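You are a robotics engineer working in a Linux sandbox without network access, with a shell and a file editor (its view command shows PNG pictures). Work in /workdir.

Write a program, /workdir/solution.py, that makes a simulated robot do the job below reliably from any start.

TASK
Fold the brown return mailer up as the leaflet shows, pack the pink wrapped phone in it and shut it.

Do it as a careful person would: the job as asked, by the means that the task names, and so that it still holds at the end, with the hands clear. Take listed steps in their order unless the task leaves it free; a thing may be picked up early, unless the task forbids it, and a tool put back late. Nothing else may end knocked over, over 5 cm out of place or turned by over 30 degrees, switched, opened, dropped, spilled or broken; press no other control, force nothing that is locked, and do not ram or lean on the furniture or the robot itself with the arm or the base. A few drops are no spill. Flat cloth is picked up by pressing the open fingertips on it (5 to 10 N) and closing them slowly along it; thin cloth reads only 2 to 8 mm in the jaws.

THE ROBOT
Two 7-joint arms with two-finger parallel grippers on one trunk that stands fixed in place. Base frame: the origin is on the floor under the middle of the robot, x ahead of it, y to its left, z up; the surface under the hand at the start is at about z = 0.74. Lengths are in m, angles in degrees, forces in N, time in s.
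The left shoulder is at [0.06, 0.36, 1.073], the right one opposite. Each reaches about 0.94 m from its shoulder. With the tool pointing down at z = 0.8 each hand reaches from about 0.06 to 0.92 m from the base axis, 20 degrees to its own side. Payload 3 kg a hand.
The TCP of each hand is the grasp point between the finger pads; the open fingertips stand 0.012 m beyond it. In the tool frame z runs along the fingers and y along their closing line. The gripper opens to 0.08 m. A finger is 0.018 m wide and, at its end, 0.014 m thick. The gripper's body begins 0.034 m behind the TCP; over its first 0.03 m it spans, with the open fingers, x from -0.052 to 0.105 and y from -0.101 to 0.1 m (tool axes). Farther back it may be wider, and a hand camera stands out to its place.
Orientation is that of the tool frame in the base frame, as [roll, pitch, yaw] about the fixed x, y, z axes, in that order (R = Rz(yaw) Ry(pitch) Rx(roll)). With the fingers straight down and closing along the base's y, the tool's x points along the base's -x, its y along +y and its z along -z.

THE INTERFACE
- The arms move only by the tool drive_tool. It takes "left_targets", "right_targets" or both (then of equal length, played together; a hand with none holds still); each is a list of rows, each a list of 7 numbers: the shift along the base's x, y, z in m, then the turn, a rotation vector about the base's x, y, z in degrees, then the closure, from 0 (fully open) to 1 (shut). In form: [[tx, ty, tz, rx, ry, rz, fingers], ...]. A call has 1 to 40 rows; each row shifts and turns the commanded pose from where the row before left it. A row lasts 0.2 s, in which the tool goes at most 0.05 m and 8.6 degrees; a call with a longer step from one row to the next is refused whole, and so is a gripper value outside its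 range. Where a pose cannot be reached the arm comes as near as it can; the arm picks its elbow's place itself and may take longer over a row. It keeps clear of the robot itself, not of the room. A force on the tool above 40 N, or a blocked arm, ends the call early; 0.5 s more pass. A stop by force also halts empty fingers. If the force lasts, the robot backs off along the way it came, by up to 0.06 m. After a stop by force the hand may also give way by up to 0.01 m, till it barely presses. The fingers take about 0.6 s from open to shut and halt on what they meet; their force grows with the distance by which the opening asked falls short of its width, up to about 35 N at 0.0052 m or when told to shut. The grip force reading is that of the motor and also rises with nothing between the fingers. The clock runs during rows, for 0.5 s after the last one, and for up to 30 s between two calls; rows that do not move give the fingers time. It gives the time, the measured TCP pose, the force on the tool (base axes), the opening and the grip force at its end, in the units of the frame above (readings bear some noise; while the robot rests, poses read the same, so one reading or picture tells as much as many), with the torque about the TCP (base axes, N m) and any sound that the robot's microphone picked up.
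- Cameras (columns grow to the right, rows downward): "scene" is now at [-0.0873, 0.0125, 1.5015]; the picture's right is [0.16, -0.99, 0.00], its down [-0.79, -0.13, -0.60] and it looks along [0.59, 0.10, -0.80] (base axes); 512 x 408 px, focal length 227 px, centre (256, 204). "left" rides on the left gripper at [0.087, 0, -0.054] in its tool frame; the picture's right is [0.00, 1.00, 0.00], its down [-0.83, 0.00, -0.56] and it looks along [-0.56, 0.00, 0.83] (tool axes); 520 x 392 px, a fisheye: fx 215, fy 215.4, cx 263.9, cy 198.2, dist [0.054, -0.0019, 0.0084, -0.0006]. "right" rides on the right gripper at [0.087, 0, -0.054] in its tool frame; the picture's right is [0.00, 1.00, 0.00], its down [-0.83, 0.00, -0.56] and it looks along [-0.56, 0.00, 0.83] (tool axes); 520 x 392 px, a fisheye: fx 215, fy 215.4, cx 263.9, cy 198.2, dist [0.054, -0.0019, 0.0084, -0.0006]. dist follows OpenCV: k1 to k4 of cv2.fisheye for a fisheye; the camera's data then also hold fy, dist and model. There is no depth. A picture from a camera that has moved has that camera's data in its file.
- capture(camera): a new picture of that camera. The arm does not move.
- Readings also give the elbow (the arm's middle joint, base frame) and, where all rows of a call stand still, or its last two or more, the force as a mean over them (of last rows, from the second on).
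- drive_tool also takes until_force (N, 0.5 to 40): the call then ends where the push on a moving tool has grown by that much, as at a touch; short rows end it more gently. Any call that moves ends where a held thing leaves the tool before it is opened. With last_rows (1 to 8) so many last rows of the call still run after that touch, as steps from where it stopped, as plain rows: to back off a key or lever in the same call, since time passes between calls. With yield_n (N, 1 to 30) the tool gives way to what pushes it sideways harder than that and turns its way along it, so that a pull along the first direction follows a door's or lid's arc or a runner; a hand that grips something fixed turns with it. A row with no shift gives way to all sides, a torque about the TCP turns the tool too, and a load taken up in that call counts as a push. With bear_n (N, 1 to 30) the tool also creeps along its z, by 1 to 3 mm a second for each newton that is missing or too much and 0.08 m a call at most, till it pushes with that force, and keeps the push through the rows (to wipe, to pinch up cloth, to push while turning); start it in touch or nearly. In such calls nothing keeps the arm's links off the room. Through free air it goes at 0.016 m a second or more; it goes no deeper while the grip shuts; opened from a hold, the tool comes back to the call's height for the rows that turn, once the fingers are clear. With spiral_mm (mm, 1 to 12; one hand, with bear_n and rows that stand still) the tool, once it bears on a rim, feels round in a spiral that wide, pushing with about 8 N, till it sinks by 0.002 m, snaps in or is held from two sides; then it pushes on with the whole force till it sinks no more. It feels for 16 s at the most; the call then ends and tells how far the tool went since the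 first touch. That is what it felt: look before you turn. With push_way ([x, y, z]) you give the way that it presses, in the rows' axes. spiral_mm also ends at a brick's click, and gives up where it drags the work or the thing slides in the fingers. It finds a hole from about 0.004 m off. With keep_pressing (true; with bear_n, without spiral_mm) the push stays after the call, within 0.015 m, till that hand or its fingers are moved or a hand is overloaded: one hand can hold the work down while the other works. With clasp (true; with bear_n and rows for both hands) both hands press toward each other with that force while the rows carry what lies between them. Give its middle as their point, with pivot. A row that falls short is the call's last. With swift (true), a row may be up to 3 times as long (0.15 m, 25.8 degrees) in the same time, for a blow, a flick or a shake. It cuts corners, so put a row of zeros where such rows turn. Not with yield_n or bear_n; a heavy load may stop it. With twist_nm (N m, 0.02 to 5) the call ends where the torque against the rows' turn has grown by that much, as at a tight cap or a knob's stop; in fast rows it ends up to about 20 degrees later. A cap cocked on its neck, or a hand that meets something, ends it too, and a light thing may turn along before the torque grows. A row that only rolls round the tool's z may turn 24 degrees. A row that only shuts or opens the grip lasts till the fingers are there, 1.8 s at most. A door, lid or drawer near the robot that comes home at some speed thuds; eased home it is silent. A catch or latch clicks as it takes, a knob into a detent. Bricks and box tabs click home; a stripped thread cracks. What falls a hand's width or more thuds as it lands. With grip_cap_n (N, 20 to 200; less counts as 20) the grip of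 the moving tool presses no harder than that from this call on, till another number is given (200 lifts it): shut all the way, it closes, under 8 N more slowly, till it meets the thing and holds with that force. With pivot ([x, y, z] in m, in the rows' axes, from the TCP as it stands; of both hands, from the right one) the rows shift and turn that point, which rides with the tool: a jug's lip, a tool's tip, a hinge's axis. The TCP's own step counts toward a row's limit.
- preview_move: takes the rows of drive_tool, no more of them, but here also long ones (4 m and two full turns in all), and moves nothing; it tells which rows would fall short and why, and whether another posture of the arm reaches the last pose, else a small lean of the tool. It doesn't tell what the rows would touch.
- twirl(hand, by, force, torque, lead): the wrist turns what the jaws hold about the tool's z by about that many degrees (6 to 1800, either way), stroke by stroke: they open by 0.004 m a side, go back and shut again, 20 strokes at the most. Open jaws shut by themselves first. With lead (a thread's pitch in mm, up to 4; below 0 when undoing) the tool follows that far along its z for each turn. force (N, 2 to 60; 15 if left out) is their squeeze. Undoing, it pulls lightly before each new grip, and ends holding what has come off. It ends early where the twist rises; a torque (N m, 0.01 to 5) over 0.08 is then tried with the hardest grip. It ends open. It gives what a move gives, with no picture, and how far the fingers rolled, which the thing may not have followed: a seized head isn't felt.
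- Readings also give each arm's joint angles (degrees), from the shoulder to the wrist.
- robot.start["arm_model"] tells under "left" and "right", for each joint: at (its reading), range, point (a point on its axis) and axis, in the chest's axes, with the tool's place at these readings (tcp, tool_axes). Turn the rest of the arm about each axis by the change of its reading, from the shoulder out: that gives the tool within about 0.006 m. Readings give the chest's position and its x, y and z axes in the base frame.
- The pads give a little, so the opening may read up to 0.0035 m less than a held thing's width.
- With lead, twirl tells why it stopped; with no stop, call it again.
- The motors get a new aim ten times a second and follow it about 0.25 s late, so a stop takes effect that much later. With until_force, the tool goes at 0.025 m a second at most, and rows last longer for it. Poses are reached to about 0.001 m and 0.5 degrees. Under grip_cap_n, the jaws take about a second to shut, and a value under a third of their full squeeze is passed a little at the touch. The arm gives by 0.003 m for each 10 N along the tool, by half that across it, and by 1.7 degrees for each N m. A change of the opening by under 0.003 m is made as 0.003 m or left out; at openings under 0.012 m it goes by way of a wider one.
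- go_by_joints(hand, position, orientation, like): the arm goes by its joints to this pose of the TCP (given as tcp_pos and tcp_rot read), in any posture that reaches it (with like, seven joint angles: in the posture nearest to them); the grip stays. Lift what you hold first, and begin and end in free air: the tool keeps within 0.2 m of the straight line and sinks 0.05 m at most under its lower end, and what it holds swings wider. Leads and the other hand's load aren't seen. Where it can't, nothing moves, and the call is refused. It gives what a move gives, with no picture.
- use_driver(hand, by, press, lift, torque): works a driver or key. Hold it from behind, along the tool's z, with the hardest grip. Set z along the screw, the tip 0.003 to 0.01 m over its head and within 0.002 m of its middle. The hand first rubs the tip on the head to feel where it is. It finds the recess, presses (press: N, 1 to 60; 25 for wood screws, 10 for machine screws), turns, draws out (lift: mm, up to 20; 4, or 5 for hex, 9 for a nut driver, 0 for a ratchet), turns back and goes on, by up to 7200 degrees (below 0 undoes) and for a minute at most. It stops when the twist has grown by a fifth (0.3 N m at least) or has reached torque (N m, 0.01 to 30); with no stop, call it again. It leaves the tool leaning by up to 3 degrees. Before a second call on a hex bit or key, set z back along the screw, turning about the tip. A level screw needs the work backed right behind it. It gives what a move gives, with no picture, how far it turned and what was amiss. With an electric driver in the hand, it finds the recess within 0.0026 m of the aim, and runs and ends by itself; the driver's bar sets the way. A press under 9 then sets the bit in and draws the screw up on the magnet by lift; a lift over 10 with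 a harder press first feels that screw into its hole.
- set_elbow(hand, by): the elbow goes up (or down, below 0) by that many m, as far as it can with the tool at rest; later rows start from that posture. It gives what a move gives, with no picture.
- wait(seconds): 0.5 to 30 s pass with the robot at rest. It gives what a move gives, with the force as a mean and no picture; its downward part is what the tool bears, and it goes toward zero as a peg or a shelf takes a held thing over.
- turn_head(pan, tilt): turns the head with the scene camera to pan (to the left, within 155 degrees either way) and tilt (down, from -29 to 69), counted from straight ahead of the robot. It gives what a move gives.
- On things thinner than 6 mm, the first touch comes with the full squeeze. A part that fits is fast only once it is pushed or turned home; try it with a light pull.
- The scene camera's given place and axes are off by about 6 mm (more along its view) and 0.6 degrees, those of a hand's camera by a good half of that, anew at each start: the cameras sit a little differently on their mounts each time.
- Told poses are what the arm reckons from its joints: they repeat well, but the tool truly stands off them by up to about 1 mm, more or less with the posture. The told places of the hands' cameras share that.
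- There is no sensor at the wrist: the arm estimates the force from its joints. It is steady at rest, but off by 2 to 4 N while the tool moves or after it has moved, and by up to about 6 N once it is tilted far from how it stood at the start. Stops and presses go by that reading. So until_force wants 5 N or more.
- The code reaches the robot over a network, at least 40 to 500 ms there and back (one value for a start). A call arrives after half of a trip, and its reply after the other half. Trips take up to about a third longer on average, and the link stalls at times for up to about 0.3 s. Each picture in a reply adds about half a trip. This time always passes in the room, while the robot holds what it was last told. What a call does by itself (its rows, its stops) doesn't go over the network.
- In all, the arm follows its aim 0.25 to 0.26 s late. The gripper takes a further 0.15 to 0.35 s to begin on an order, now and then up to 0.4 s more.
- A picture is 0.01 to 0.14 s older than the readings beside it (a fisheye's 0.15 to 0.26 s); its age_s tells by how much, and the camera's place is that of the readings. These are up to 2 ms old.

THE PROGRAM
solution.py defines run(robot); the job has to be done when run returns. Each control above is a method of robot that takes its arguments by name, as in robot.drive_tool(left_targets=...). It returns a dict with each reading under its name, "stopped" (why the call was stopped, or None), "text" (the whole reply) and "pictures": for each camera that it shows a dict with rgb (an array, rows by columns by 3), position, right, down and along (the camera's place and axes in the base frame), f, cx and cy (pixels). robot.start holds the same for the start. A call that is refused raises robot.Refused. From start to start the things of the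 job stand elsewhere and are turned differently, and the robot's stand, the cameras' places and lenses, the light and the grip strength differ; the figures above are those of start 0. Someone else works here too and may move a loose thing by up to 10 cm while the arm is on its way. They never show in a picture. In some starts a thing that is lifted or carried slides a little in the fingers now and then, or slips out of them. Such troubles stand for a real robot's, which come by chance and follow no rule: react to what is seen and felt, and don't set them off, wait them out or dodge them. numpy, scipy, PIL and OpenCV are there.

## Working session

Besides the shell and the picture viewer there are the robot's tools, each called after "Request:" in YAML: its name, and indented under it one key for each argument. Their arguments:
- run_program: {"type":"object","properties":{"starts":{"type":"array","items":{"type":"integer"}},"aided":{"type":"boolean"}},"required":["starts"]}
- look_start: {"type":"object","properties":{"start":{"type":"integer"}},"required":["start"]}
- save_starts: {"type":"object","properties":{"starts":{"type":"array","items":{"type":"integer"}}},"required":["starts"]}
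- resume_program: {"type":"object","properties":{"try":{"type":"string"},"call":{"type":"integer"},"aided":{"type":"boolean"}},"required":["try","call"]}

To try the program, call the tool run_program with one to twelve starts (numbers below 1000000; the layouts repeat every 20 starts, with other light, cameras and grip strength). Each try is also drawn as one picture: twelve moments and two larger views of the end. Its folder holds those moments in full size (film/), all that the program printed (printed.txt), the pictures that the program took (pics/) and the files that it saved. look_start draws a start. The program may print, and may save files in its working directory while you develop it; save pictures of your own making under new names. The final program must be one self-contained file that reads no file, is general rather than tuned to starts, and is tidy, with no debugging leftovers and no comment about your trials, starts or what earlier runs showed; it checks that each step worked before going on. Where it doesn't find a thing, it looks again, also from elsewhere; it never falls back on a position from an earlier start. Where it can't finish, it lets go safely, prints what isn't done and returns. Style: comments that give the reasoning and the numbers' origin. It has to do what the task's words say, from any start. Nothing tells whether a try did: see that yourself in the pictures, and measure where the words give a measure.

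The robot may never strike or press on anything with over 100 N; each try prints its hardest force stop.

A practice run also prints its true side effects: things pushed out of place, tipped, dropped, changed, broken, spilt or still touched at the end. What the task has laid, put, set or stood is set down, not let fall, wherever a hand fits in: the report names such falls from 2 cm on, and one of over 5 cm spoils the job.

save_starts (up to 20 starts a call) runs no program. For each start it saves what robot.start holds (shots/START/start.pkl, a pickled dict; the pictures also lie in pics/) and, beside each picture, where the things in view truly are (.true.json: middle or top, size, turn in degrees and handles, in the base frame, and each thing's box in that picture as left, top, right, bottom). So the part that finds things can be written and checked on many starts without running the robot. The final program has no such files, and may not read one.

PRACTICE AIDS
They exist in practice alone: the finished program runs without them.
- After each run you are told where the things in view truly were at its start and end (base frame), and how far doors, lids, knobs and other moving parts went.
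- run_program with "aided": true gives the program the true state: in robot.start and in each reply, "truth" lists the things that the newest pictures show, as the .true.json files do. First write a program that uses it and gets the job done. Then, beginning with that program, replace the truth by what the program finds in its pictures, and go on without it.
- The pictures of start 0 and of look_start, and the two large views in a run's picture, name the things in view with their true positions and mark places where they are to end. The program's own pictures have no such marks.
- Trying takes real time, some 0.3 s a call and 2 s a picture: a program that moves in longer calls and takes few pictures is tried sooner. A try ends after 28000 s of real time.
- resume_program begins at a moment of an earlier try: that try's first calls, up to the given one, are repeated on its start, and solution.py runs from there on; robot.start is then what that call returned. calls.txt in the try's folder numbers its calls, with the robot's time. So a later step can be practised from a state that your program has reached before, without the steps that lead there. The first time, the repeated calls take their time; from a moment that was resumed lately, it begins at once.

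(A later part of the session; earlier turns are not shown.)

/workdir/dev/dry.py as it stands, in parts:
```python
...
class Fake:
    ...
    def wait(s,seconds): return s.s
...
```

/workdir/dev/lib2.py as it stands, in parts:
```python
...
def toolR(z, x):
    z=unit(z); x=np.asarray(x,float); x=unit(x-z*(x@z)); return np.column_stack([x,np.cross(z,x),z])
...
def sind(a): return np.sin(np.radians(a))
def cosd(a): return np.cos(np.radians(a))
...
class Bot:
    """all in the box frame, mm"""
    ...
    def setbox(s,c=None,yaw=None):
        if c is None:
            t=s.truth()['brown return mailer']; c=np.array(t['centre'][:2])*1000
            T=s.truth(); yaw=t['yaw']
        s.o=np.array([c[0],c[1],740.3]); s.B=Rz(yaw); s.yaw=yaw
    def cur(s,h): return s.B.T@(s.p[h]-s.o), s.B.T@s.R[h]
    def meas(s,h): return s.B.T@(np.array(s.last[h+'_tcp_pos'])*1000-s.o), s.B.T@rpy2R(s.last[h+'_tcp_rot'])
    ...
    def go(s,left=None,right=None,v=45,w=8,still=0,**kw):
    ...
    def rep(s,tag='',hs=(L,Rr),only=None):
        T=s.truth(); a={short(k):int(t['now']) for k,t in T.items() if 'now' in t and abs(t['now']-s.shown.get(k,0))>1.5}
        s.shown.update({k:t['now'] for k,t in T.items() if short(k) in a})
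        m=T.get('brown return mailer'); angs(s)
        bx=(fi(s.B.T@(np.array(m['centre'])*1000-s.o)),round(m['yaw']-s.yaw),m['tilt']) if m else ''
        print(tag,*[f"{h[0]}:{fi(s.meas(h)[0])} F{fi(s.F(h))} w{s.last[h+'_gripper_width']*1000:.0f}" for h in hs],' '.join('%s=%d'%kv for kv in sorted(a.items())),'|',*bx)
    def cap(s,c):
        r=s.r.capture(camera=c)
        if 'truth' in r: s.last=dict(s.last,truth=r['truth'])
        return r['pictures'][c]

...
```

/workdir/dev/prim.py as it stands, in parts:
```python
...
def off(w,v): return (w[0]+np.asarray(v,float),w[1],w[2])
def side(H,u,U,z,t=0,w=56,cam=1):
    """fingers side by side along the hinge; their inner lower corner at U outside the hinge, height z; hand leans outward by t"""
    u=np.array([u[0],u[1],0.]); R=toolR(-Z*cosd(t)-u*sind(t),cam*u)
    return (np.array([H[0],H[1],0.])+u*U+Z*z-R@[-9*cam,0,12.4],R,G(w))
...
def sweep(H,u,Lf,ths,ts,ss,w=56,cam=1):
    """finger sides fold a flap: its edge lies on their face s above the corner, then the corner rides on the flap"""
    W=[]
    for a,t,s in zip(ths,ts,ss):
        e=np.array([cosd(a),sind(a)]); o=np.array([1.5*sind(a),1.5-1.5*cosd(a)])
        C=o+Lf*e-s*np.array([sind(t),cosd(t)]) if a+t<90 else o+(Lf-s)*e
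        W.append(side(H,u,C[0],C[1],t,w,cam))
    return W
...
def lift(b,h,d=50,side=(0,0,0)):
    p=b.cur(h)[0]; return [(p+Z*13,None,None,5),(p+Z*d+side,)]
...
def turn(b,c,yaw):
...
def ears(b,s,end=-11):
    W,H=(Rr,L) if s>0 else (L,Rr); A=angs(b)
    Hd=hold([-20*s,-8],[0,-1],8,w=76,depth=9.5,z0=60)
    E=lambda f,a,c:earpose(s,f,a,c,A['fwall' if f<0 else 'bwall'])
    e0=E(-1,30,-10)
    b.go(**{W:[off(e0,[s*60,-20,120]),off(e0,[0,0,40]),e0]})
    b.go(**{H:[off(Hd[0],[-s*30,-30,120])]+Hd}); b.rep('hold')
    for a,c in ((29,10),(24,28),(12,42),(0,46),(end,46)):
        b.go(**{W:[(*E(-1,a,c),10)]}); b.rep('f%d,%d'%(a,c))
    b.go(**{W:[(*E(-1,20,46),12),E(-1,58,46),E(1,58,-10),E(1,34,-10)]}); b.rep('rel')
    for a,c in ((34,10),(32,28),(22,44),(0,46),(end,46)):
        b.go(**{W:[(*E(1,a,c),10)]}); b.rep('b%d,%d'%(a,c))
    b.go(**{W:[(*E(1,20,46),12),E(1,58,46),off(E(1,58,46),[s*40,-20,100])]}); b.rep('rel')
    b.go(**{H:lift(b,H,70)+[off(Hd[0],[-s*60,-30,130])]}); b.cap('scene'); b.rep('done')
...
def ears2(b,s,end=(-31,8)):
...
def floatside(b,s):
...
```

Request:
resume_program:
  try: "061_start17"
  call: 109
  aided: true

```text
start 17: the program ran to its end; ended at 268 s after 16 calls; force stops 0; side effects: return box right side is still touched; return box right inner is still touched; return box right roll is still touched; picture: runs/064_start17/film.png
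truly, at the start (base frame, m): brown return mailer middle [0.426, 0.065, 0.741], turned -17.0 degrees; pink wrapped phone middle [0.539, -0.114, 0.751], turned 156.0 degrees; brown return mailer inside top [0.427, 0.068, 0.743], turned -17.0 degrees; red front shell middle [0.564, -0.318, 0.751], turned -90.0 degrees; white keypad middle [0.424, -0.318, 0.756], turned -90.0 degrees; brown return mailer right front ear middle [0.512, -0.038, 0.741], turned to -0.0 degrees (shut 90.0, open 0.0); green keypad board middle [0.564, -0.403, 0.754], turned -90.0 degrees; small display middle [0.424, -0.403, 0.755], turned -90.0 degrees; large parts board middle [0.507, -0.403, 0.746], turned -90.0 degrees; brown return mailer front wall middle [0.405, -0.006, 0.741], turned to 0.0 degrees (shut 90.0, open 0.0); brown return mailer tuck flap middle [0.49, 0.27, 0.741], turned to -0.0 degrees (shut 90.0, open 0.0); brown return mailer right inner wall middle [0.586, 0.016, 0.741], turned to 0.0 degrees (shut 90.0, open 0.0); brown return mailer right wall top middle [0.562, 0.023, 0.741], turned to 0.0 degrees (shut 90.0, open 0.0); brown return mailer lid middle [0.469, 0.205, 0.741], turned to -0.0 degrees (shut 90.0, open 0.0); brown return mailer right outer wall middle [0.537, 0.03, 0.741], turned to -0.0 degrees (shut 90.0, open 0.0); brown return mailer left lid wing middle [0.376, 0.235, 0.741], turned to 0.0 degrees (shut 90.0, open 0.0)
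truly, at the end (base frame, m): brown return mailer middle [0.464, 0.114, 0.757], turned -90.0 degrees; pink wrapped phone middle [0.618, -0.12, 0.751], turned 153.0 degrees; brown return mailer inside top [0.469, 0.114, 0.758], turned -90.0 degrees; brown return mailer right outer wall middle [0.466, 0.022, 0.787], turned to 89.3 degrees (shut 90.0, open 0.0); brown return mailer right inner wall middle [0.466, 0.034, 0.792], turned to 112.2 degrees (shut 90.0, open 0.0); brown return mailer right wall top middle [0.467, 0.027, 0.811], turned to 52.3 degrees (shut 90.0, open 0.0); brown return mailer right front ear middle [0.433, 0.026, 0.789], turned to 89.3 degrees (shut 90.0, open 0.0); brown return mailer right back ear middle [0.499, 0.026, 0.787], turned to 89.3 degrees (shut 90.0, open 0.0); brown return mailer front wall middle [0.411, 0.116, 0.781], turned to 82.7 degrees (shut 90.0, open 0.0); brown return mailer left front ear middle [0.433, 0.207, 0.775], turned to 86.9 degrees (shut 90.0, open 0.0); brown return mailer right lid wing middle [0.529, 0.024, 0.858], turned to 0.2 degrees (shut 90.0, open 0.0); brown return mailer left outer wall middle [0.464, 0.23, 0.748], turned to 0.5 degrees (shut 90.0, open 0.0); brown return mailer back wall middle [0.52, 0.116, 0.777], turned to 80.6 degrees (shut 90.0, open 0.0); brown return mailer left back ear middle [0.499, 0.209, 0.773], turned to 80.1 degrees (shut 90.0, open 0.0); brown return mailer left wall top middle [0.464, 0.255, 0.746], turned to -0.1 degrees (shut 90.0, open 0.0); brown return mailer lid middle [0.529, 0.121, 0.849], turned to 7.1 degrees (shut 90.0, open 0.0)
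truly, parts that move: brown return mailer right front ear turns from 90 (shut) to 0 (open) degrees: -0 at the start, -0 to 89.9 on the way, 89.3 at the end; brown return mailer front wall turns from 90 (shut) to 0 (open) degrees: 0 at the start, 0 to 82.8 on the way, 82.7 at the end; brown return mailer tuck flap turns from 90 (shut) to 0 (open) degrees: -0 at the start, -0 to -0 on the way, -0 at the end; brown return mailer right inner wall turns from 90 (shut) to 0 (open) degrees: 0 at the start, 0 to 123.7 on the way, 112.2 at the end; brown return mailer right wall top turns from 90 (shut) to 0 (open) degrees: 0 at the start, 0 to 59.2 on the way, 52.3 at the end; brown return mailer lid turns from 90 (shut) to 0 (open) degrees: -0 at the start, -0 to 7.1 on the way, 7.1 at the end; brown return mailer right outer wall turns from 90 (shut) to 0 (open) degrees: -0 at the start, -0 to 90.6 on the way, 89.3 at the end; brown return mailer left lid wing turns from 90 (shut) to 0 (open) degrees: 0 at the start, 0 to 0 on the way, 0 at the end
start l:-38,-54,38 F1,-1,-0 w26 r:89,1,31 F1,0,4 w10 Lbear=80 Lfear=87 Rbear=90 Rfear=89 Rinn=123 Rout=90 Rtop=52 bwall=76 fwall=82 lid=6 | 0,0,1 0 0
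13 l:-38,-54,38 F1,-1,-0 w26 r:89,0,32 F1,-0,2 w14 Rtop=43 | 2,-0,1 0 0
   ## hands -0 bbox body row 1
tilt l:-38,-54,38 F1,-1,-0 w26 r:90,6,33 F1,1,-0 w14 Rinn=122 Rtop=46 bwall=78 | 3,8,2 0 0
   ## hands -1 bbox body row 2
STOPPED stopped in row 4 (right hand): the held thing left the tool; the commanded pose is now the measured one
   ## hands -1 bbox body row 2
z14 l:-38,-54,38 F1,-1,-0 w26 r:89,7,28 F1,0,2 w13 Rtop=50 | 2,8,1 0 0
{'Rinn': 121, 'Rout': 90, 'Rtop': 51, 'Rfear': 90, 'Rbear': 90, 'fwall': 83, 'Rwing': 0, 'bwall': 79}
   ## hands -1 bbox body row 2
z11 l:-38,-54,38 F1,-1,-0 w26 r:90,7,26 F1,0,3 w13 Rinn=120 | 2,8,1 0 0
{'Rinn': 120, 'Rout': 90, 'Rtop': 52, 'Rfear': 90, 'Rbear': 90, 'fwall': 83, 'Rwing': 0, 'bwall': 80}
   ## hands -2 bbox body row 0
z9 l:-38,-54,38 F1,-1,-0 w26 r:90,6,23 F2,0,3 w13 Rtop=52 | 2,8,1 0 0
{'Rinn': 120, 'Rout': 90, 'Rtop': 52, 'Rfear': 90, 'Rbear': 90, 'fwall': 83, 'Rwing': 0, 'bwall': 80}
   ## hands -2 bbox body row 0
z7.5 l:-38,-54,38 F1,-1,-0 w26 r:90,6,22 F0,-0,1 w13  | 2,8,1 0 0
{'Rinn': 120, 'Rout': 90, 'Rtop': 53, 'Rfear': 90, 'Rbear': 90, 'fwall': 83, 'Rwing': 0, 'bwall': 80}
   ## hands -2 bbox body row 0
z6 l:-38,-54,38 F1,-1,-0 w26 r:90,6,20 F1,-0,2 w13  | 2,8,1 0 0
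{'Rinn': 120, 'Rout': 90, 'Rtop': 53, 'Rfear': 90, 'Rbear': 90, 'fwall': 83, 'Rwing': 0, 'bwall': 80}
   ## hands -3 bbox body row 0
z4.5 l:-38,-54,38 F1,-1,-0 w26 r:90,6,20 F1,-1,5 w13 bwall=80 | 2,8,1 0 0
{'Rinn': 120, 'Rout': 90, 'Rtop': 54, 'Rfear': 90, 'Rbear': 90, 'fwall': 83, 'Rwing': 0, 'bwall': 80}
   ## hands -3 bbox body row 0
STOPPED stopped in row 3 (right hand): the held thing left the tool; the commanded pose is now the measured one
   ## hands -2 bbox body row 0
shut l:-38,-54,38 F1,-1,-0 w26 r:90,6,20 F1,0,-0 w10 Rtop=59 | 0,8,1 0 0
   ## hands -2 bbox body row 0
open l:-38,-54,38 F1,-1,-0 w26 r:90,6,20 F1,0,2 w20 Rinn=113 Rtop=53 | 3,8,1 0 0
   ## hands -1 bbox body row 0
up l:-38,-54,38 F1,-1,-0 w26 r:90,6,44 F0,0,-2 w20  | 6,7,17 0 5
{'Rinn': 112, 'Rout': 89, 'Rtop': 52, 'Rfear': 89, 'Rbear': 89, 'fwall': 83, 'Lfear': 87, 'Rwing': 0, 'Lout': 0, 'bwall': 81, 'Lbear': 80, 'Ltop': 0, 'lid': 7, 'Linn': 0}
```

```bash
cd /workdir; ls runs | tail -25; cat runs/054_start17/printed.txt; cat runs/054_start17/calls.txt; grep -l "wall=14[0-9]\|wall=15[0-9]\|wall=16[0-9]" runs/*/printed.txt
```

```text
040_start17
041_start13
042_start13
043_start17
044_start17
045_start17
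046_start17
047_start17
048_start17
049_start17
050_start17
051_start17
052_start17
053_start17
054_start17
055_start17
056_start17
057_start17
058_start17
059_start17
060_start17
061_start17
062_start17
063_start17
064_start17
left [ 17.   4.  16. 138. -23.  53. -41.] [0.238, 0.4419, 1.3341]
right [ 20.   3.  12. 138. -22.  53. -41.] [0.2419, -0.4459, 1.33]
caged t=14.8 l:[  0.2 245.3  18.7] F[-0.6  4.5 -2.3] w58 r:[   0.5 -104.    18.5] F[-0.2 -6.5 -1.5] w58 {} [0.7 1.2 6.7] 0.0 0
there t=17.9 l:[-52.  328.8  18.9] F[-2.2  5.5 -1. ] w58 r:[50.  -5.  18.7] F[ 2.4 -6.8 -2. ] w58 {} [20.1 95.   6.7] 17.0 0
slid t=19.2 l:[ -0.1 251.7  86.6] F[-0.8 -1.3  0.7] w58 r:[   0.5 -111.7   87.4] F[ 0.3  0.1 -0.6] w58 {} [0.  1.  1.7] 0.0 0
down t=25.1 l:[22.  78.2 17.3] F[-3.5  2.1 24.2] w64 r:[ 24.6 -79.6  14.6] F[ 1.1 -0.4 -1.2] w46 {} [0.  0.  1.7] 0.0 0
rel t=30.1 l:[21.9 78.9 17.1] F[-4.   2.9 24.1] w64 r:[ 24.6 -75.9  69.4] F[ 1.   0.7 -1.2] w46 {'bwall': 9, 'lid': 0, 'Rout': 1, 'Lout': 1} [1.  1.  9.7] 0.0 9
ramp t=34.1 l:[22.  78.8 17.1] F[-3.5  1.9 23.6] w64 r:[ -22.3 -102.8   16.6] F[ 1.3 -0.3  0. ] w70 {'bwall': 9, 'lid': 0, 'Rout': 1, 'Lout': 1} [1.  1.  9.7] 0.0 9
press t=37.5 l:[22.2 10.5 16.9] F[-4.8  2.6 25.1] w64 r:[ -22.1 -103.2   14.9] F[ 1.5 -2.8 -5.1] w70 {'fwall': 18, 'bwall': 9, 'Rout': 1, 'lid': 0, 'Lout': 1} [0.  1.  0.7] 0.0 0
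s140 t=42.1 l:[22.2 10.5 16.9] F[-4.6  3.1 24.8] w64 r:[-21.3 -39.4  34.4] F[ 0.3 -1.9  3.5] w70 {'fwall': 134, 'bwall': 9, 'lid': 0} [0.  1.  0.7] 0.0 0
gone t=43.7 l:[22.1 71.1 68.3] F[-1.1 -3.1 -1.3] w64 r:[-21.3 -38.3  34.2] F[ 0.7 -0.7  4.1] w70 {'fwall': 134, 'bwall': 9} [0.  3.  0.7] 0.0 0
150 t=45.5 l:[21.8 71.5 68.2] F[-1.3 -2.3 -2. ] w64 r:[-21.3 -34.   33.4] F[-0.9 -1.3  6.9] w70 {'fwall': 137, 'bwall': 9, 'Lfear': -3, 'Rfear': -3} [0.  6.  0.7] -1.0 0
held t=66.1 l:[21.8 71.4 68.2] F[-1.4 -2.3 -2.1] w64 r:[-21.3 -33.6  33. ] F[-1.  -1.7  6.1] w70 {'fwall': 138, 'bwall': 9, 'Lfear': -5, 'Rfear': -5} [0.  6.  0.7] -1.0 0
back t=69.7 l:[22.1 71.7 67.9] F[-0.5 -0.7 -2.1] w64 r:[-22.  -98.5  81. ] F[ 1.9  1.1 -1.9] w70 {'bwall': 9, 'fwall': 82, 'Lfear': -1, 'Rfear': -1} [ 0.  22.   9.7] 0.0 10
 t=69.7 l:[22.1 71.7 67.9] F[-0.5 -0.7 -2.1] w64 r:[-22.  -98.5  81. ] F[ 1.9  1.1 -1.9] w70 {'bwall': 9, 'fwall': 82, 'Lfear': -1, 'Rfear': -1} [ 0.  22.   9.7] 0.0 10
ready t=76.2 l:[-29.8 267.2  27.6] F[-1.4 -0.9 -1.7] w70 r:[-156.1    1.5   16.9] F[ 0.5 -6.6 14.9] w73 {'Lfear': -1, 'fwall': 82, 'bwall': 9} [ 0.  -1.   1.7] 0.0 0
b25 t=77.8 l:[-30.2 227.1  74.9] F[-1.1 -2.   2.5] w70 r:[-156.1    1.5   16.8] F[ 0.4 -7.1 17. ] w73 {'Lfear': -1, 'lid': 4, 'fwall': 82, 'bwall': 21} [ 0.  -1.   1.7] 0.0 0
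b50 t=79.4 l:[-30.3 179.6 135.7] F[ 0.2 -0.2  2. ] w70 r:[-156.1    1.5   16.8] F[ 0.1 -6.4 16.5] w73 {'Linn': 0, 'tuck': 1, 'Lout': -1, 'Lfear': -1, 'lid': 11, 'bwall': 40, 'fwall': 82} [ 0.  -1.   1.7] 0.0 0
b75 t=81.0 l:[-29.9 112.1 167.6] F[-2.1 -1.9  1. ] w70 r:[-156.1    1.5   16.8] F[ 0.1 -6.7 17.1] w73 {'Linn': 0, 'tuck': 1, 'Lout': -1, 'Lfear': -1, 'lid': 11, 'bwall': 66, 'fwall': 82} [ 0.  -1.   1.7] 0.0 0
b100 t=82.6 l:[-29.9  43.2 148.7] F[1.9 0.7 1.9] w70 r:[-156.1    1.6   16.8] F[ 0.2 -6.1 16.6] w73 {'tuck': 1, 'lid': 10, 'Lfear': -1, 'bwall': 92, 'fwall': 82} [ 0.  -1.   1.7] 0.0 0
b125 t=84.2 l:[-29.8   5.3  96.7] F[-1.9 -0.1  2.1] w70 r:[-156.     1.6   16.8] F[ 0.1 -6.3 16.3] w73 {'lid': 7, 'tuck': 1, 'Lfear': -1, 'bwall': 120, 'fwall': 82, 'Rfear': -1} [ 0.  -1.   1.7] 0.0 0
   ## hands -1 body bbox row 4
b150 t=85.8 l:[-29.7 -12.5  57.5] F[-1.6  0.7  4.1] w70 r:[-156.     1.6   16.8] F[ 0.1 -6.5 16.6] w73 {'lid': 20, 'Lbear': -3, 'fwall': 82, 'bwall': 138, 'Lfear': -1, 'tuck': 1, 'Rfear': -1, 'Rbear': -3} [ 0.  -1.   1.7] 0.0 0
   ## hands -4 body bbox row 2
156 t=87.4 l:[-29.2 -16.5  51.6] F[-0.3 -0.4 10.7] w70 r:[-156.1    1.6   16.8] F[ 0.3 -6.4 16.5] w73 {'lid': 23, 'fwall': 81, 'Lbear': -11, 'bwall': 142, 'Lfear': -1, 'tuck': 1, 'Rfear': -1, 'Rbear': -11} [ 0.  -1.   0.7] 0.0 0
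   ## hands -1 body bbox row 0
back t=101.7 l:[-29.9 121.3 164.9] F[-1.6 -2.2  2.8] w70 r:[-156.     1.6   16.8] F[ 0.7 -5.7 16.2] w73 {'Lbear': -6, 'Lfear': -1, 'tuck': 1, 'lid': 9, 'bwall': 85, 'fwall': 80, 'Rbear': -6} [ 0.  -1.   1.7] 0.0 0
 t=101.7 l:[-29.9 121.3 164.9] F[-1.6 -2.2  2.8] w70 r:[-156.     1.6   16.8] F[ 0.7 -5.7 16.2] w73 {'Lbear': -6, 'Lfear': -1, 'tuck': 1, 'lid': 9, 'bwall': 85, 'fwall': 80, 'Rbear': -6} [ 0.  -1.   1.7] 0.0 0
1 2.0 s go_by_joints
2 4.3 s set_elbow
3 6.5 s go_by_joints
4 9.1 s set_elbow
5 11.0 s drive_tool
6 14.8 s drive_tool
7 17.9 s drive_tool
8 19.2 s drive_tool
9 19.3 s capture
10 22.4 s drive_tool
11 22.4 s capture
12 25.1 s drive_tool
13 30.1 s drive_tool
14 34.1 s drive_tool
15 37.5 s drive_tool
16 42.1 s drive_tool
17 43.7 s drive_tool
18 45.5 s drive_tool
19 66.1 s wait
20 69.7 s drive_tool
21 69.8 s capture
22 76.2 s drive_tool
23 77.8 s drive_tool
24 79.4 s drive_tool
25 81.0 s drive_tool
26 82.6 s drive_tool
27 84.2 s drive_tool
28 85.8 s drive_tool
29 87.4 s drive_tool
30 98.2 s wait
31 101.7 s drive_tool
32 101.8 s capture
```

```bash
cd /workdir; cat > dev/e43.py <<'E'
def run(robot):
    b=Bot(robot); b.cap('right'); b.setbox(); b.rep('start')
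    F=[-22,-50.4]; u=-Yv
    for U,z in ((-27,22),(-28,19),(-28.5,16),(-29,13),(-29,10),(-29,8)):
        b.go(right=[(*side(F,u,U,z,16,70),2)],still=1); b.rep('z%d'%z,(Rr,))
        if b.F(Rr)[2]>28: break
    for k in range(2):
        b.last=robot.wait(seconds=10); b.rep('held',(Rr,))
    T=lambda a:np.interp(a,[22,60,100,140,172],[26,35,35,22,6])
    S=lambda ths:sweep(F,u,44,ths,[T(a) for a in ths],[np.interp(a,[22,45,130,172],[7,6,11,11]) for a in ths],w=70,cam=1)
    b.go(right=S(list(range(150,69,-6)))+[off(S([70])[0],u*20+Z*40)]); b.rep('back'); b.cap('right'); b.rep()
E
cat dev/lib2.py dev/prim.py dev/e43.py > solution.py
```

```text
(no output)
```

Request:
resume_program:
  try: "054_start17"
  call: 17
  aided: true

```text
start 17: the program ran to its end; ended at 76 s after 11 calls; force stops 0; side effects: none; picture: runs/065_start17/film.png
truly, at the start (base frame, m): brown return mailer middle [0.426, 0.065, 0.741], turned -17.0 degrees; pink wrapped phone middle [0.539, -0.114, 0.751], turned 156.0 degrees; brown return mailer inside top [0.427, 0.068, 0.743], turned -17.0 degrees; red front shell middle [0.564, -0.318, 0.751], turned -90.0 degrees; white keypad middle [0.424, -0.318, 0.756], turned -90.0 degrees; brown return mailer right front ear middle [0.512, -0.038, 0.741], turned to -0.0 degrees (shut 90.0, open 0.0); green keypad board middle [0.564, -0.403, 0.754], turned -90.0 degrees; small display middle [0.424, -0.403, 0.755], turned -90.0 degrees; large parts board middle [0.507, -0.403, 0.746], turned -90.0 degrees; brown return mailer front wall middle [0.405, -0.006, 0.741], turned to 0.0 degrees (shut 90.0, open 0.0); brown return mailer tuck flap middle [0.49, 0.27, 0.741], turned to -0.0 degrees (shut 90.0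, open 0.0); brown return mailer right inner wall middle [0.586, 0.016, 0.741], turned to 0.0 degrees (shut 90.0, open 0.0); brown return mailer right wall top middle [0.562, 0.023, 0.741], turned to 0.0 degrees (shut 90.0, open 0.0); brown return mailer lid middle [0.469, 0.205, 0.741], turned to -0.0 degrees (shut 90.0, open 0.0); brown return mailer right outer wall middle [0.537, 0.03, 0.741], turned to -0.0 degrees (shut 90.0, open 0.0); brown return mailer left lid wing middle [0.376, 0.235, 0.741], turned to 0.0 degrees (shut 90.0, open 0.0)
truly, at the end (base frame, m): brown return mailer middle [0.472, 0.163, 0.742], turned 0.0 degrees; pink wrapped phone middle [0.539, -0.114, 0.751], turned 156.0 degrees; brown return mailer inside top [0.472, 0.167, 0.743], turned 0.0 degrees; brown return mailer back wall middle [0.472, 0.237, 0.745], turned to 9.4 degrees (shut 90.0, open 0.0); brown return mailer front wall middle [0.472, 0.114, 0.764], turned to 96.3 degrees (shut 90.0, open 0.0); brown return mailer lid middle [0.472, 0.308, 0.757], turned to 0.4 degrees (shut 90.0, open 0.0); brown return mailer left front ear middle [0.365, 0.099, 0.764], turned to -41.1 degrees (shut 90.0, open 0.0); brown return mailer right back ear middle [0.583, 0.235, 0.745], turned to 0.2 degrees (shut 90.0, open 0.0); brown return mailer right lid wing middle [0.569, 0.31, 0.758], turned to 0.3 degrees (shut 90.0, open 0.0); brown return mailer right outer wall middle [0.588, 0.163, 0.742], turned to -0.0 degrees (shut 90.0, open 0.0); brown return mailer right front ear middle [0.578, 0.099, 0.764], turned to -41.1 degrees (shut 90.0, open 0.0); brown return mailer left back ear middle [0.36, 0.235, 0.745], turned to 0.1 degrees (shut 90.0, open 0.0); brown return mailer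 right wall top middle [0.613, 0.163, 0.742], turned to 0.0 degrees (shut 90.0, open 0.0); brown return mailer left lid wing middle [0.374, 0.31, 0.758], turned to 0.1 degrees (shut 90.0, open 0.0); brown return mailer tuck flap middle [0.472, 0.376, 0.769], turned to -0.0 degrees (shut 90.0, open 0.0); brown return mailer left outer wall middle [0.356, 0.163, 0.742], turned to 0.0 degrees (shut 90.0, open 0.0)
truly, parts that move: brown return mailer right front ear turns from 90 (shut) to 0 (open) degrees: -0 at the start, -72.2 to -0 on the way, -41.1 at the end; brown return mailer front wall turns from 90 (shut) to 0 (open) degrees: 0 at the start, 0 to 160.7 on the way, 96.3 at the end; brown return mailer tuck flap turns from 90 (shut) to 0 (open) degrees: -0 at the start, -0 to -0 on the way, -0 at the end; brown return mailer right inner wall turns from 90 (shut) to 0 (open) degrees: 0 at the start, 0 to 0 on the way, -0 at the end; brown return mailer right wall top turns from 90 (shut) to 0 (open) degrees: 0 at the start, 0 to 0 on the way, 0 at the end; brown return mailer lid turns from 90 (shut) to 0 (open) degrees: -0 at the start, -0 to 0.7 on the way, 0.4 at the end; brown return mailer right outer wall turns from 90 (shut) to 0 (open) degrees: -0 at the start, -0 to 1.9 on the way, -0 at the end; brown return mailer left lid wing turns from 90 (shut) to 0 (open) degrees: 0 at the start, 0 to 0.1 on the way, 0.1 at the end
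start l:22,68,68 F-1,-3,-1 w64 r:-21,-42,34 F1,-1,4 w70 bwall=9 fwall=134 | 0,0,1 0 0
z22 r:-22,-35,34 F1,-2,9 w70 Lfear=-5 Rfear=-5 fwall=139 | 0,3,1 0 0
z19 r:-22,-34,33 F1,-2,12 w70 Lfear=-9 Rfear=-9 fwall=141 | 0,3,1 0 0
z16 r:-21,-33,31 F1,-1,16 w70 Lfear=-15 Rfear=-15 fwall=144 | 0,3,1 0 0
z13 r:-21,-32,30 F1,-3,20 w70 Lfear=-21 Rfear=-21 fwall=147 | 0,3,1 0 0
z10 r:-21,-32,29 F1,-2,23 w70 Lfear=-28 Rfear=-28 fwall=149 | 0,3,1 0 0
z8 r:-22,-31,28 F1,0,24 w70 Lfear=-32 Rfear=-32 | 0,3,1 0 0
held r:-22,-31,22 F1,3,14 w70 Lfear=-71 Rfear=-71 fwall=160 | 0,3,1 0 0
held r:-22,-31,22 F1,3,12 w70  | 0,3,1 0 0
back l:22,68,68 F-1,-3,-1 w64 r:-23,-100,77 F1,1,-2 w70 Lfear=-41 Rfear=-41 fwall=96 | 0,9,2 0 0
 l:22,68,68 F-1,-3,-1 w64 r:-23,-100,77 F1,1,-2 w70  | 0,9,2 0 0
```

```bash
cd /workdir; cat >> dev/prim.py <<'E'
def press_wall(b,h,F,u,top,r=35,t=16,hold_s=15):
    """press a wall that leans at about 135 on to `top`, by the measured height of the fingertips"""
    zt=lambda a:1.5+r*sind(a)-1.5*cosd(a); U=lambda a:r*cosd(a)+1.5*sind(a)
    P=lambda a,dz:side(F,u,U(a),zt(a)-dz,t,70)
    err=lambda:b.meas(h)[0][2]-P(top,0)[0][2]
    dz=0
    for k in range(8):
        b.go(**{h:[(*P(top,dz),2)]},still=1); b.rep('dz%.1f'%dz,(h,))
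        if err()<0.7 or b.F(h)[2]>28: break
        dz+=min(3,err()+1)
    b.go(**{h:[(*P(top,1.5),4)]}); b.last=b.r.wait(seconds=hold_s); b.rep('held',(h,))
E
cat > dev/e44.py <<'E'
def run(robot):
    b=Bot(robot); b.cap('left'); b.setbox(); b.rep('start')
    Bk=[-30,51.5]; u=Yv
    def S(ths,rs=None):
        return sweep(Bk,u,183,ths,[np.interp(a,[10,30,90,135,160],[26,45,48,24,15]) for a in ths],[183-r for r in rs] if rs else [np.interp(a,[10,45,85,135,160],[9,9,14,90,95]) for a in ths],w=70,cam=1)
    b.go(left=S([128,131,134,136,137,138],[96,84,72,60,48,36]),right=lift(b,Rr,60,(-40,0,0))); b.rep('slid')
    press_wall(b,L,Bk,u,150)
    b.go(left=S([148,142,136,130,124,118,112,106,100,94,88,82],[36,38,42,48,56,66,78,92,108,126,146,165])+[off(S([80])[0],u*20+Z*30)]); b.rep('back'); b.cap('scene'); b.rep()
E
cat dev/lib2.py dev/prim.py dev/e44.py > solution.py
```

```text
(no output)
```

Request:
resume_program:
  try: "054_start17"
  call: 27
  aided: true

```text
start 17: the program ran to its end; ended at 111 s after 10 calls; force stops 0; side effects: none; picture: runs/066_start17/film.png
truly, at the start (base frame, m): brown return mailer middle [0.426, 0.065, 0.741], turned -17.0 degrees; pink wrapped phone middle [0.539, -0.114, 0.751], turned 156.0 degrees; brown return mailer inside top [0.427, 0.068, 0.743], turned -17.0 degrees; red front shell middle [0.564, -0.318, 0.751], turned -90.0 degrees; white keypad middle [0.424, -0.318, 0.756], turned -90.0 degrees; brown return mailer right front ear middle [0.512, -0.038, 0.741], turned to -0.0 degrees (shut 90.0, open 0.0); green keypad board middle [0.564, -0.403, 0.754], turned -90.0 degrees; small display middle [0.424, -0.403, 0.755], turned -90.0 degrees; large parts board middle [0.507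, -0.403, 0.746], turned -90.0 degrees; brown return mailer front wall middle [0.405, -0.006, 0.741], turned to 0.0 degrees (shut 90.0, open 0.0); brown return mailer tuck flap middle [0.49, 0.27, 0.741], turned to -0.0 degrees (shut 90.0, open 0.0); brown return mailer right inner wall middle [0.586, 0.016, 0.741], turned to 0.0 degrees (shut 90.0, open 0.0); brown return mailer right wall top middle [0.562, 0.023, 0.741], turned to 0.0 degrees (shut 90.0, open 0.0); brown return mailer lid middle [0.469, 0.205, 0.741], turned to -0.0 degrees (shut 90.0, open 0.0); brown return mailer right outer wall middle [0.537, 0.03, 0.741], turned to -0.0 degrees (shut 90.0, open 0.0); brown return mailer left lid wing middle [0.376, 0.235, 0.741], turned to 0.0 degrees (shut 90.0, open 0.0)
truly, at the end (base frame, m): brown return mailer middle [0.472, 0.144, 0.742], turned 0.0 degrees; pink wrapped phone middle [0.539, -0.114, 0.751], turned 156.0 degrees; brown return mailer inside top [0.472, 0.148, 0.743], turned 0.0 degrees; brown return mailer left inner wall middle [0.305, 0.144, 0.742], turned to 0.2 degrees (shut 90.0, open 0.0); brown return mailer left wall top middle [0.33, 0.144, 0.742], turned to -0.2 degrees (shut 90.0, open 0.0); brown return mailer tuck flap middle [0.472, 0.2, 0.905], turned to 1.1 degrees (shut 90.0, open 0.0); brown return mailer left back ear middle [0.361, 0.202, 0.762], turned to -14.8 degrees (shut 90.0, open 0.0); brown return mailer left lid wing middle [0.374, 0.199, 0.838], turned to 0.1 degrees (shut 90.0, open 0.0); brown return mailer left outer wall middle [0.356, 0.144, 0.742], turned to 0.0 degrees (shut 90.0, open 0.0); brown return mailer left front ear middle [0.36, 0.09, 0.762], turned to -1.1 degrees (shut 90.0, open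 0.0); brown return mailer lid middle [0.472, 0.199, 0.836], turned to 0.7 degrees (shut 90.0, open 0.0); brown return mailer right lid wing middle [0.57, 0.199, 0.838], turned to 0.3 degrees (shut 90.0, open 0.0); brown return mailer back wall middle [0.472, 0.197, 0.764], turned to 87.8 degrees (shut 90.0, open 0.0); brown return mailer front wall middle [0.472, 0.09, 0.764], turned to 82.2 degrees (shut 90.0, open 0.0); brown return mailer right back ear middle [0.583, 0.202, 0.762], turned to -14.8 degrees (shut 90.0, open 0.0); brown return mailer right outer wall middle [0.588, 0.144, 0.741], turned to -0.0 degrees (shut 90.0, open 0.0)
truly, parts that move: brown return mailer right front ear turns from 90 (shut) to 0 (open) degrees: -0 at the start, -5.2 to -0 on the way, -1.1 at the end; brown return mailer front wall turns from 90 (shut) to 0 (open) degrees: 0 at the start, 0 to 138.3 on the way, 82.2 at the end; brown return mailer tuck flap turns from 90 (shut) to 0 (open) degrees: -0 at the start, -0 to 1.7 on the way, 1.1 at the end; brown return mailer right inner wall turns from 90 (shut) to 0 (open) degrees: 0 at the start, 0 to 0 on the way, -0 at the end; brown return mailer right wall top turns from 90 (shut) to 0 (open) degrees: 0 at the start, 0 to 0 on the way, 0 at the end; brown return mailer lid turns from 90 (shut) to 0 (open) degrees: -0 at the start, -0 to 11.6 on the way, 0.7 at the end; brown return mailer right outer wall turns from 90 (shut) to 0 (open) degrees: -0 at the start, -0 to 0.3 on the way, -0 at the end; brown return mailer left lid wing turns from 90 (shut) to 0 (open) degrees: 0 at the start, 0 to 0.1 on the way, 0.1 at the end
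start l:-30,6,97 F-2,-0,2 w70 r:-156,2,17 F0,-6,16 w73 bwall=120 fwall=82 lid=7 | 0,0,2 0 0
   ## hands -2 body bbox row 2
slid l:-30,39,36 F-1,-1,8 w70 r:-196,2,69 F2,-2,-1 w73 Lbear=-2 Rbear=-2 bwall=136 lid=0 | 0,0,1 0 0
dz0.0 l:-30,35,34 F-2,3,17 w70 Lbear=-9 Rbear=-9 bwall=142 | 0,-1,1 -1 0
dz3.0 l:-30,34,33 F-2,0,22 w70 Lbear=-18 Rbear=-18 bwall=145 | 0,-1,1 -1 0
dz6.0 l:-30,33,31 F-2,-3,26 w70 Lbear=-25 Rbear=-25 bwall=148 | 0,-1,1 -1 0
dz8.5 l:-30,32,30 F-4,-4,29 w70 Lbear=-32 Rbear=-32 bwall=150 | 0,-1,1 -1 0
held l:-30,34,30 F-2,-0,10 w70 bwall=148 | 0,-1,1 -1 0
back l:-30,118,200 F-1,-2,1 w70 r:-196,2,69 F1,-0,-2 w73 Lbear=-14 Rbear=-14 bwall=87 | 0,-28,2 0 0
 l:-30,118,200 F-1,-2,1 w70 r:-196,2,69 F1,-0,-2 w73  | 0,-28,2 0 0
```

```bash
cd /workdir; sed -i 's/E(1,58,-10),E(1,34,-10)/E(1,58,-20),E(1,34,-20)/' dev/prim.py
cat >> dev/prim.py <<'E'
def tap(b,s,yend=28):
    W=Rr if s>0 else L; R=toolR(-Z,-Yv)
    P=lambda y,z:(np.array([s*60,y+9+1.5,z+12.4]),R,1)
    c=b.cur(W)[0]
    b.go(**{W:[(np.array([c[0],c[1],210.]),),P(135,205),P(135,162),(*P(yend,162),15)]},still=1); b.rep('tap')
    b.go(**{W:[P(75,162),P(75,205),off(P(0,205),[s*140,0,0])]}); b.cap('scene'); b.rep('tapped')
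E
cat > dev/e45.py <<'E'
def run(robot):
    b=Bot(robot); b.cap('scene'); b.setbox(); b.rep('start'); b.ang.update(bwall=88,lid=0.7,tuck=1)
    turn(b,[480,110],-90)
    ears(b,1); b.setbox(); ears(b,-1); b.setbox()
    b.go(left=[(np.array([-160,-40,170]),b.B.T@toolR(-Z,[-1,0,0]))],right=[(np.array([240,0,170]),b.B.T@toolR(-Z,[-1,0,0]))])
    ears2(b,1); b.setbox(); ears2(b,-1); b.setbox()
    floatside(b,1); tap(b,1)
E
cat dev/lib2.py dev/prim.py dev/e45.py > solution.py; cat runs/066_start17/calls.txt | tail -4; cat dev/e3[5-9].py | head -60
```

```text
34 92.4 s drive_tool
35 108.0 s wait
36 111.2 s drive_tool
37 111.3 s capture
def run(robot):
    b=Bot(robot); b.setbox(); ready(b)
    cage(b,'y',[472,150],0)
    s1(b); s2(b); b.setbox(); s3(b)
def run(robot):
    b=Bot(robot); b.cap('scene'); b.setbox()
    turn(b,[470,110],-90)
    ears(b,1); b.setbox(); ears(b,-1)
def run(robot):
    b=Bot(robot); b.cap('scene'); b.setbox(); b.ang.update(bwall=81,fwall=80)
    E=lambda f,a,c:earpose(-1,f,a,c,81); W,H,s,end=L,Rr,-1,-11
    b.go(**{W:[(*E(-1,20,46),12),E(-1,58,46),E(1,58,-10),E(1,34,-10)]}); b.rep('rel')
    b.go(**{W:[(*E(1,a,c),10) for a,c in ((34,10),(32,28),(22,44),(0,46),(end,46))]}); b.rep('b')
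    b.go(**{W:[(*E(1,20,46),12),E(1,58,46),off(E(1,58,46),[s*40,-20,100])]}); b.rep('rel')
    b.go(**{H:lift(b,H,70)+[(np.array([80,-38,150]),)]}); b.cap('scene'); b.rep('done'); b.setbox()
    b.go(left=[(np.array([-220,0,150]),b.B.T@toolR(-Z,[-1,0,0]))])
    P=usq(b,[(1,3,6),(9,12),(15,18),(22,26),(30,34),(38,42)],1.7)
    W=[P(a,p) for a,p in ((36,0),(30,-3),(24,-10))]; b.go(left=[w[0] for w in W],right=[w[1] for w in W]); b.rep('rel')
def run(robot):
    b=Bot(robot); b.setbox([456,110],-90); b.cap('left'); b.cap('right')
    l,r=b.cur(L)[0],b.cur(Rr)[0]
    l=l+[1.2,0,0]; r=r-[1.2,0,0]
    for z in (0,0.7,1.4,2.1,3,4,6):
        b.go(left=[(l+Z*z,)],right=[(r+Z*z,)]); b.cap('right'); b.rep('z%.1f'%z); print({k:round(v,1) for k,v in angs(b).items() if k[1:] in('out','top','inn')})
def run(robot):
    b=Bot(robot); b.cap('scene'); b.setbox(); b.ang.update(bwall=81,fwall=80)
    b.go(left=[(np.array([-160,-40,170]),b.B.T@toolR(-Z,[-1,0,0]))],right=[(np.array([240,0,170]),b.B.T@toolR(-Z,[-1,0,0]))])
    rollover(b,1)
```

Request:
resume_program:
  try: "066_start17"
  call: 37
  aided: true

```text
start 17: the program ran to its end; ended at 230 s after 56 calls; force stops 0; side effects: return box front is still touched; picture: runs/067_start17/film.png
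truly, at the start (base frame, m): brown return mailer middle [0.426, 0.065, 0.741], turned -17.0 degrees; pink wrapped phone middle [0.539, -0.114, 0.751], turned 156.0 degrees; brown return mailer inside top [0.427, 0.068, 0.743], turned -17.0 degrees; red front shell middle [0.564, -0.318, 0.751], turned -90.0 degrees; white keypad middle [0.424, -0.318, 0.756], turned -90.0 degrees; brown return mailer right front ear middle [0.512, -0.038, 0.741], turned to -0.0 degrees (shut 90.0, open 0.0); green keypad board middle [0.564, -0.403, 0.754], turned -90.0 degrees; small display middle [0.424, -0.403, 0.755], turned -90.0 degrees; large parts board middle [0.507, -0.403, 0.746], turned -90.0 degrees; brown return mailer front wall middle [0.405, -0.006, 0.741], turned to 0.0 degrees (shut 90.0, open 0.0); brown return mailer tuck flap middle [0.49, 0.27, 0.741], turned to -0.0 degrees (shut 90.0, open 0.0); brown return mailer right inner wall middle [0.586, 0.016, 0.741], turned to 0.0 degrees (shut 90.0, open 0.0); brown return mailer right wall top middle [0.562, 0.023, 0.741], turned to 0.0 degrees (shut 90.0, open 0.0); brown return mailer lid middle [0.469, 0.205, 0.741], turned to -0.0 degrees (shut 90.0, open 0.0); brown return mailer right outer wall middle [0.537, 0.03, 0.741], turned to -0.0 degrees (shut 90.0, open 0.0); brown return mailer left lid wing middle [0.376, 0.235, 0.741], turned to 0.0 degrees (shut 90.0, open 0.0)
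truly, at the end (base frame, m): brown return mailer middle [0.488, 0.112, 0.753], turned -90.0 degrees; pink wrapped phone middle [0.65, -0.125, 0.751], turned 176.0 degrees; brown return mailer inside top [0.492, 0.112, 0.753], turned -90.0 degrees; brown return mailer front wall middle [0.441, 0.112, 0.785], turned to 86.7 degrees (shut 90.0, open 0.0); brown return mailer left front ear middle [0.462, 0.204, 0.781], turned to 86.7 degrees (shut 90.0, open 0.0); brown return mailer right inner wall middle [0.488, -0.054, 0.753], turned to -0.0 degrees (shut 90.0, open 0.0); brown return mailer left outer wall middle [0.488, 0.228, 0.753], turned to 0.2 degrees (shut 90.0, open 0.0); brown return mailer left back ear middle [0.529, 0.204, 0.771], turned to 84.6 degrees (shut 90.0, open 0.0); brown return mailer right outer wall middle [0.488, -0.004, 0.753], turned to 0.1 degrees (shut 90.0, open 0.0); brown return mailer left wall top middle [0.488, 0.254, 0.753], turned to 0.0 degrees (shut 90.0, open 0.0); brown return mailer back wall middle [0.549, 0.112, 0.762], turned to 73.9 degrees (shut 90.0, open 0.0); brown return mailer right front ear middle [0.462, 0.021, 0.781], turned to 85.9 degrees (shut 90.0, open 0.0); brown return mailer left inner wall middle [0.488, 0.279, 0.753], turned to 0.2 degrees (shut 90.0, open 0.0); brown return mailer right back ear middle [0.529, 0.021, 0.771], turned to 84.9 degrees (shut 90.0, open 0.0); brown return mailer lid middle [0.583, 0.112, 0.826], turned to 0.4 degrees (shut 90.0, open 0.0); brown return mailer right lid wing middle [0.583, 0.015, 0.827], turned to 0.3 degrees (shut 90.0, open 0.0)
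truly, parts that move: brown return mailer right front ear turns from 90 (shut) to 0 (open) degrees: -0 at the start, -1.1 to 164.4 on the way, 85.9 at the end; brown return mailer front wall turns from 90 (shut) to 0 (open) degrees: 0 at the start, 0 to 91.5 on the way, 86.7 at the end; brown return mailer tuck flap turns from 90 (shut) to 0 (open) degrees: -0 at the start, -0 to 1.4 on the way, 0.5 at the end; brown return mailer right inner wall turns from 90 (shut) to 0 (open) degrees: 0 at the start, 0 to 0 on the way, -0 at the end; brown return mailer right wall top turns from 90 (shut) to 0 (open) degrees: 0 at the start, 0 to 0.1 on the way, 0 at the end; brown return mailer lid turns from 90 (shut) to 0 (open) degrees: -0 at the start, -0 to 7.5 on the way, 0.4 at the end; brown return mailer right outer wall turns from 90 (shut) to 0 (open) degrees: -0 at the start, -0 to 0.1 on the way, 0.1 at the end; brown return mailer left lid wing turns from 90 (shut) to 0 (open) degrees: 0 at the start, 0 to 0.1 on the way, 0.1 at the end
-11,46 l:-19,0,16 F-0,-3,24 w76 r:95,21,30 F-0,1,-1 w0 Rbear=121 bwall=87 | 0,1,1 0 0
rel l:-19,0,16 F-1,-3,24 w76 r:203,1,129 F-2,1,-2 w0 Rbear=62 bwall=84 | 0,1,1 0 0
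done l:-80,-30,206 F1,0,-0 w76 r:203,1,129 F-2,2,-2 w0  | 0,1,1 0 0
hold l:-134,-78,29 F2,-3,1 w0 r:20,1,16 F5,-1,16 w76  | -1,0,1 0 0
f29,10 l:-133,-58,29 F1,-1,1 w0 r:20,1,16 F3,-1,16 w76 Lfear=14 fwall=90 | -1,0,1 0 0
f24,28 l:-128,-40,29 F1,-3,1 w0 r:20,1,16 F3,-1,16 w76 Lfear=48 | -1,0,1 0 0
f12,42 l:-117,-26,29 F-0,-2,4 w0 r:20,1,16 F3,-1,16 w76 Lfear=76 | -1,0,1 0 0
f0,46 l:-105,-22,29 F-2,-3,4 w0 r:20,1,16 F3,-1,16 w76 Lfear=97 | -1,0,1 0 0
f-11,46 l:-94,-22,29 F0,-2,4 w0 r:20,1,16 F3,-1,16 w76 Lfear=129 fwall=86 | -1,0,1 0 0
rel l:-139,90,29 F1,-1,4 w0 r:20,1,16 F3,-1,15 w76 Lfear=65 fwall=80 | -1,0,1 0 0
b34,10 l:-139,60,29 F2,0,1 w0 r:20,1,16 F3,-1,16 w76 Lbear=16 | -1,0,1 0 0
b32,28 l:-137,42,29 F3,-1,2 w0 r:20,1,16 F3,-1,15 w76 Lbear=37 bwall=92 | -1,0,1 0 0
b22,44 l:-127,26,29 F3,-1,2 w0 r:20,1,16 F3,-1,15 w76 Lbear=62 | -1,0,1 0 0
b0,46 l:-105,24,29 F1,-1,1 w0 r:20,1,16 F3,-1,16 w76 Lbear=97 | -1,0,1 0 0
b-11,46 l:-94,24,29 F1,-4,2 w0 r:20,1,16 F3,-1,16 w76 Lbear=132 bwall=90 | -1,0,1 0 0
rel l:-203,3,129 F2,-2,2 w0 r:20,1,16 F3,-0,14 w76 Lbear=66 bwall=83 | -1,0,1 0 0
done l:-203,4,128 F1,-2,2 w0 r:80,-30,207 F2,1,0 w76  | -1,0,1 0 0
hold l:-98,9,16 F-1,-4,28 w76 r:178,-26,26 F1,1,-1 w80  | 1,-0,1 0 0
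in l:-98,9,16 F-0,-4,28 w76 r:113,-37,26 F1,2,0 w80 Rfear=164 fwall=74 | 1,-0,1 0 0
out l:-98,9,16 F-1,-4,28 w76 r:178,-21,27 F-1,1,-0 w80 Rfear=86 | 1,-0,1 0 0
in l:-98,9,16 F-0,-4,28 w76 r:114,34,35 F1,1,-1 w80 Rbear=163 bwall=75 | 1,-0,1 0 0
out l:-98,9,16 F-0,-4,27 w76 r:178,18,35 F1,1,-1 w80 Rbear=85 | 1,-0,1 0 0
done l:-158,-22,175 F-1,1,-1 w76 r:208,-3,135 F1,1,-1 w80  | 1,-0,2 0 0
hold l:-176,-24,24 F-1,-0,-2 w80 r:100,8,16 F4,-2,19 w75  | 0,0,1 0 0
in l:-112,-35,24 F1,1,-0 w80 r:100,8,16 F4,-2,19 w75 Lfear=166 | 0,0,1 0 0
out l:-176,-20,24 F3,-0,-2 w80 r:100,8,16 F4,-2,19 w75 Lfear=86 | 0,0,1 0 0
in l:-111,34,32 F3,-1,0 w80 r:100,8,16 F4,-2,19 w75 Lbear=162 bwall=72 | 0,0,1 0 0
out l:-176,19,33 F4,-3,-0 w80 r:100,8,16 F4,-2,19 w75 Lbear=84 | -1,0,1 0 0
done l:-206,-1,132 F2,0,-2 w80 r:160,-23,176 F2,1,-0 w76  | 0,0,2 0 0
pinch l:-45,-52,36 F-0,-0,3 w3 r:218,-21,19 F0,1,-1 w0 fwall=86 | -1,1,2 0 0
   !! ['left hand out of reach, approached as far as the arm can: row 4 (row 4: joint 5, 6 at its end (1 is at the shoulder); short by 0.012 m and 6.0 degrees)']
STOPPED None
```

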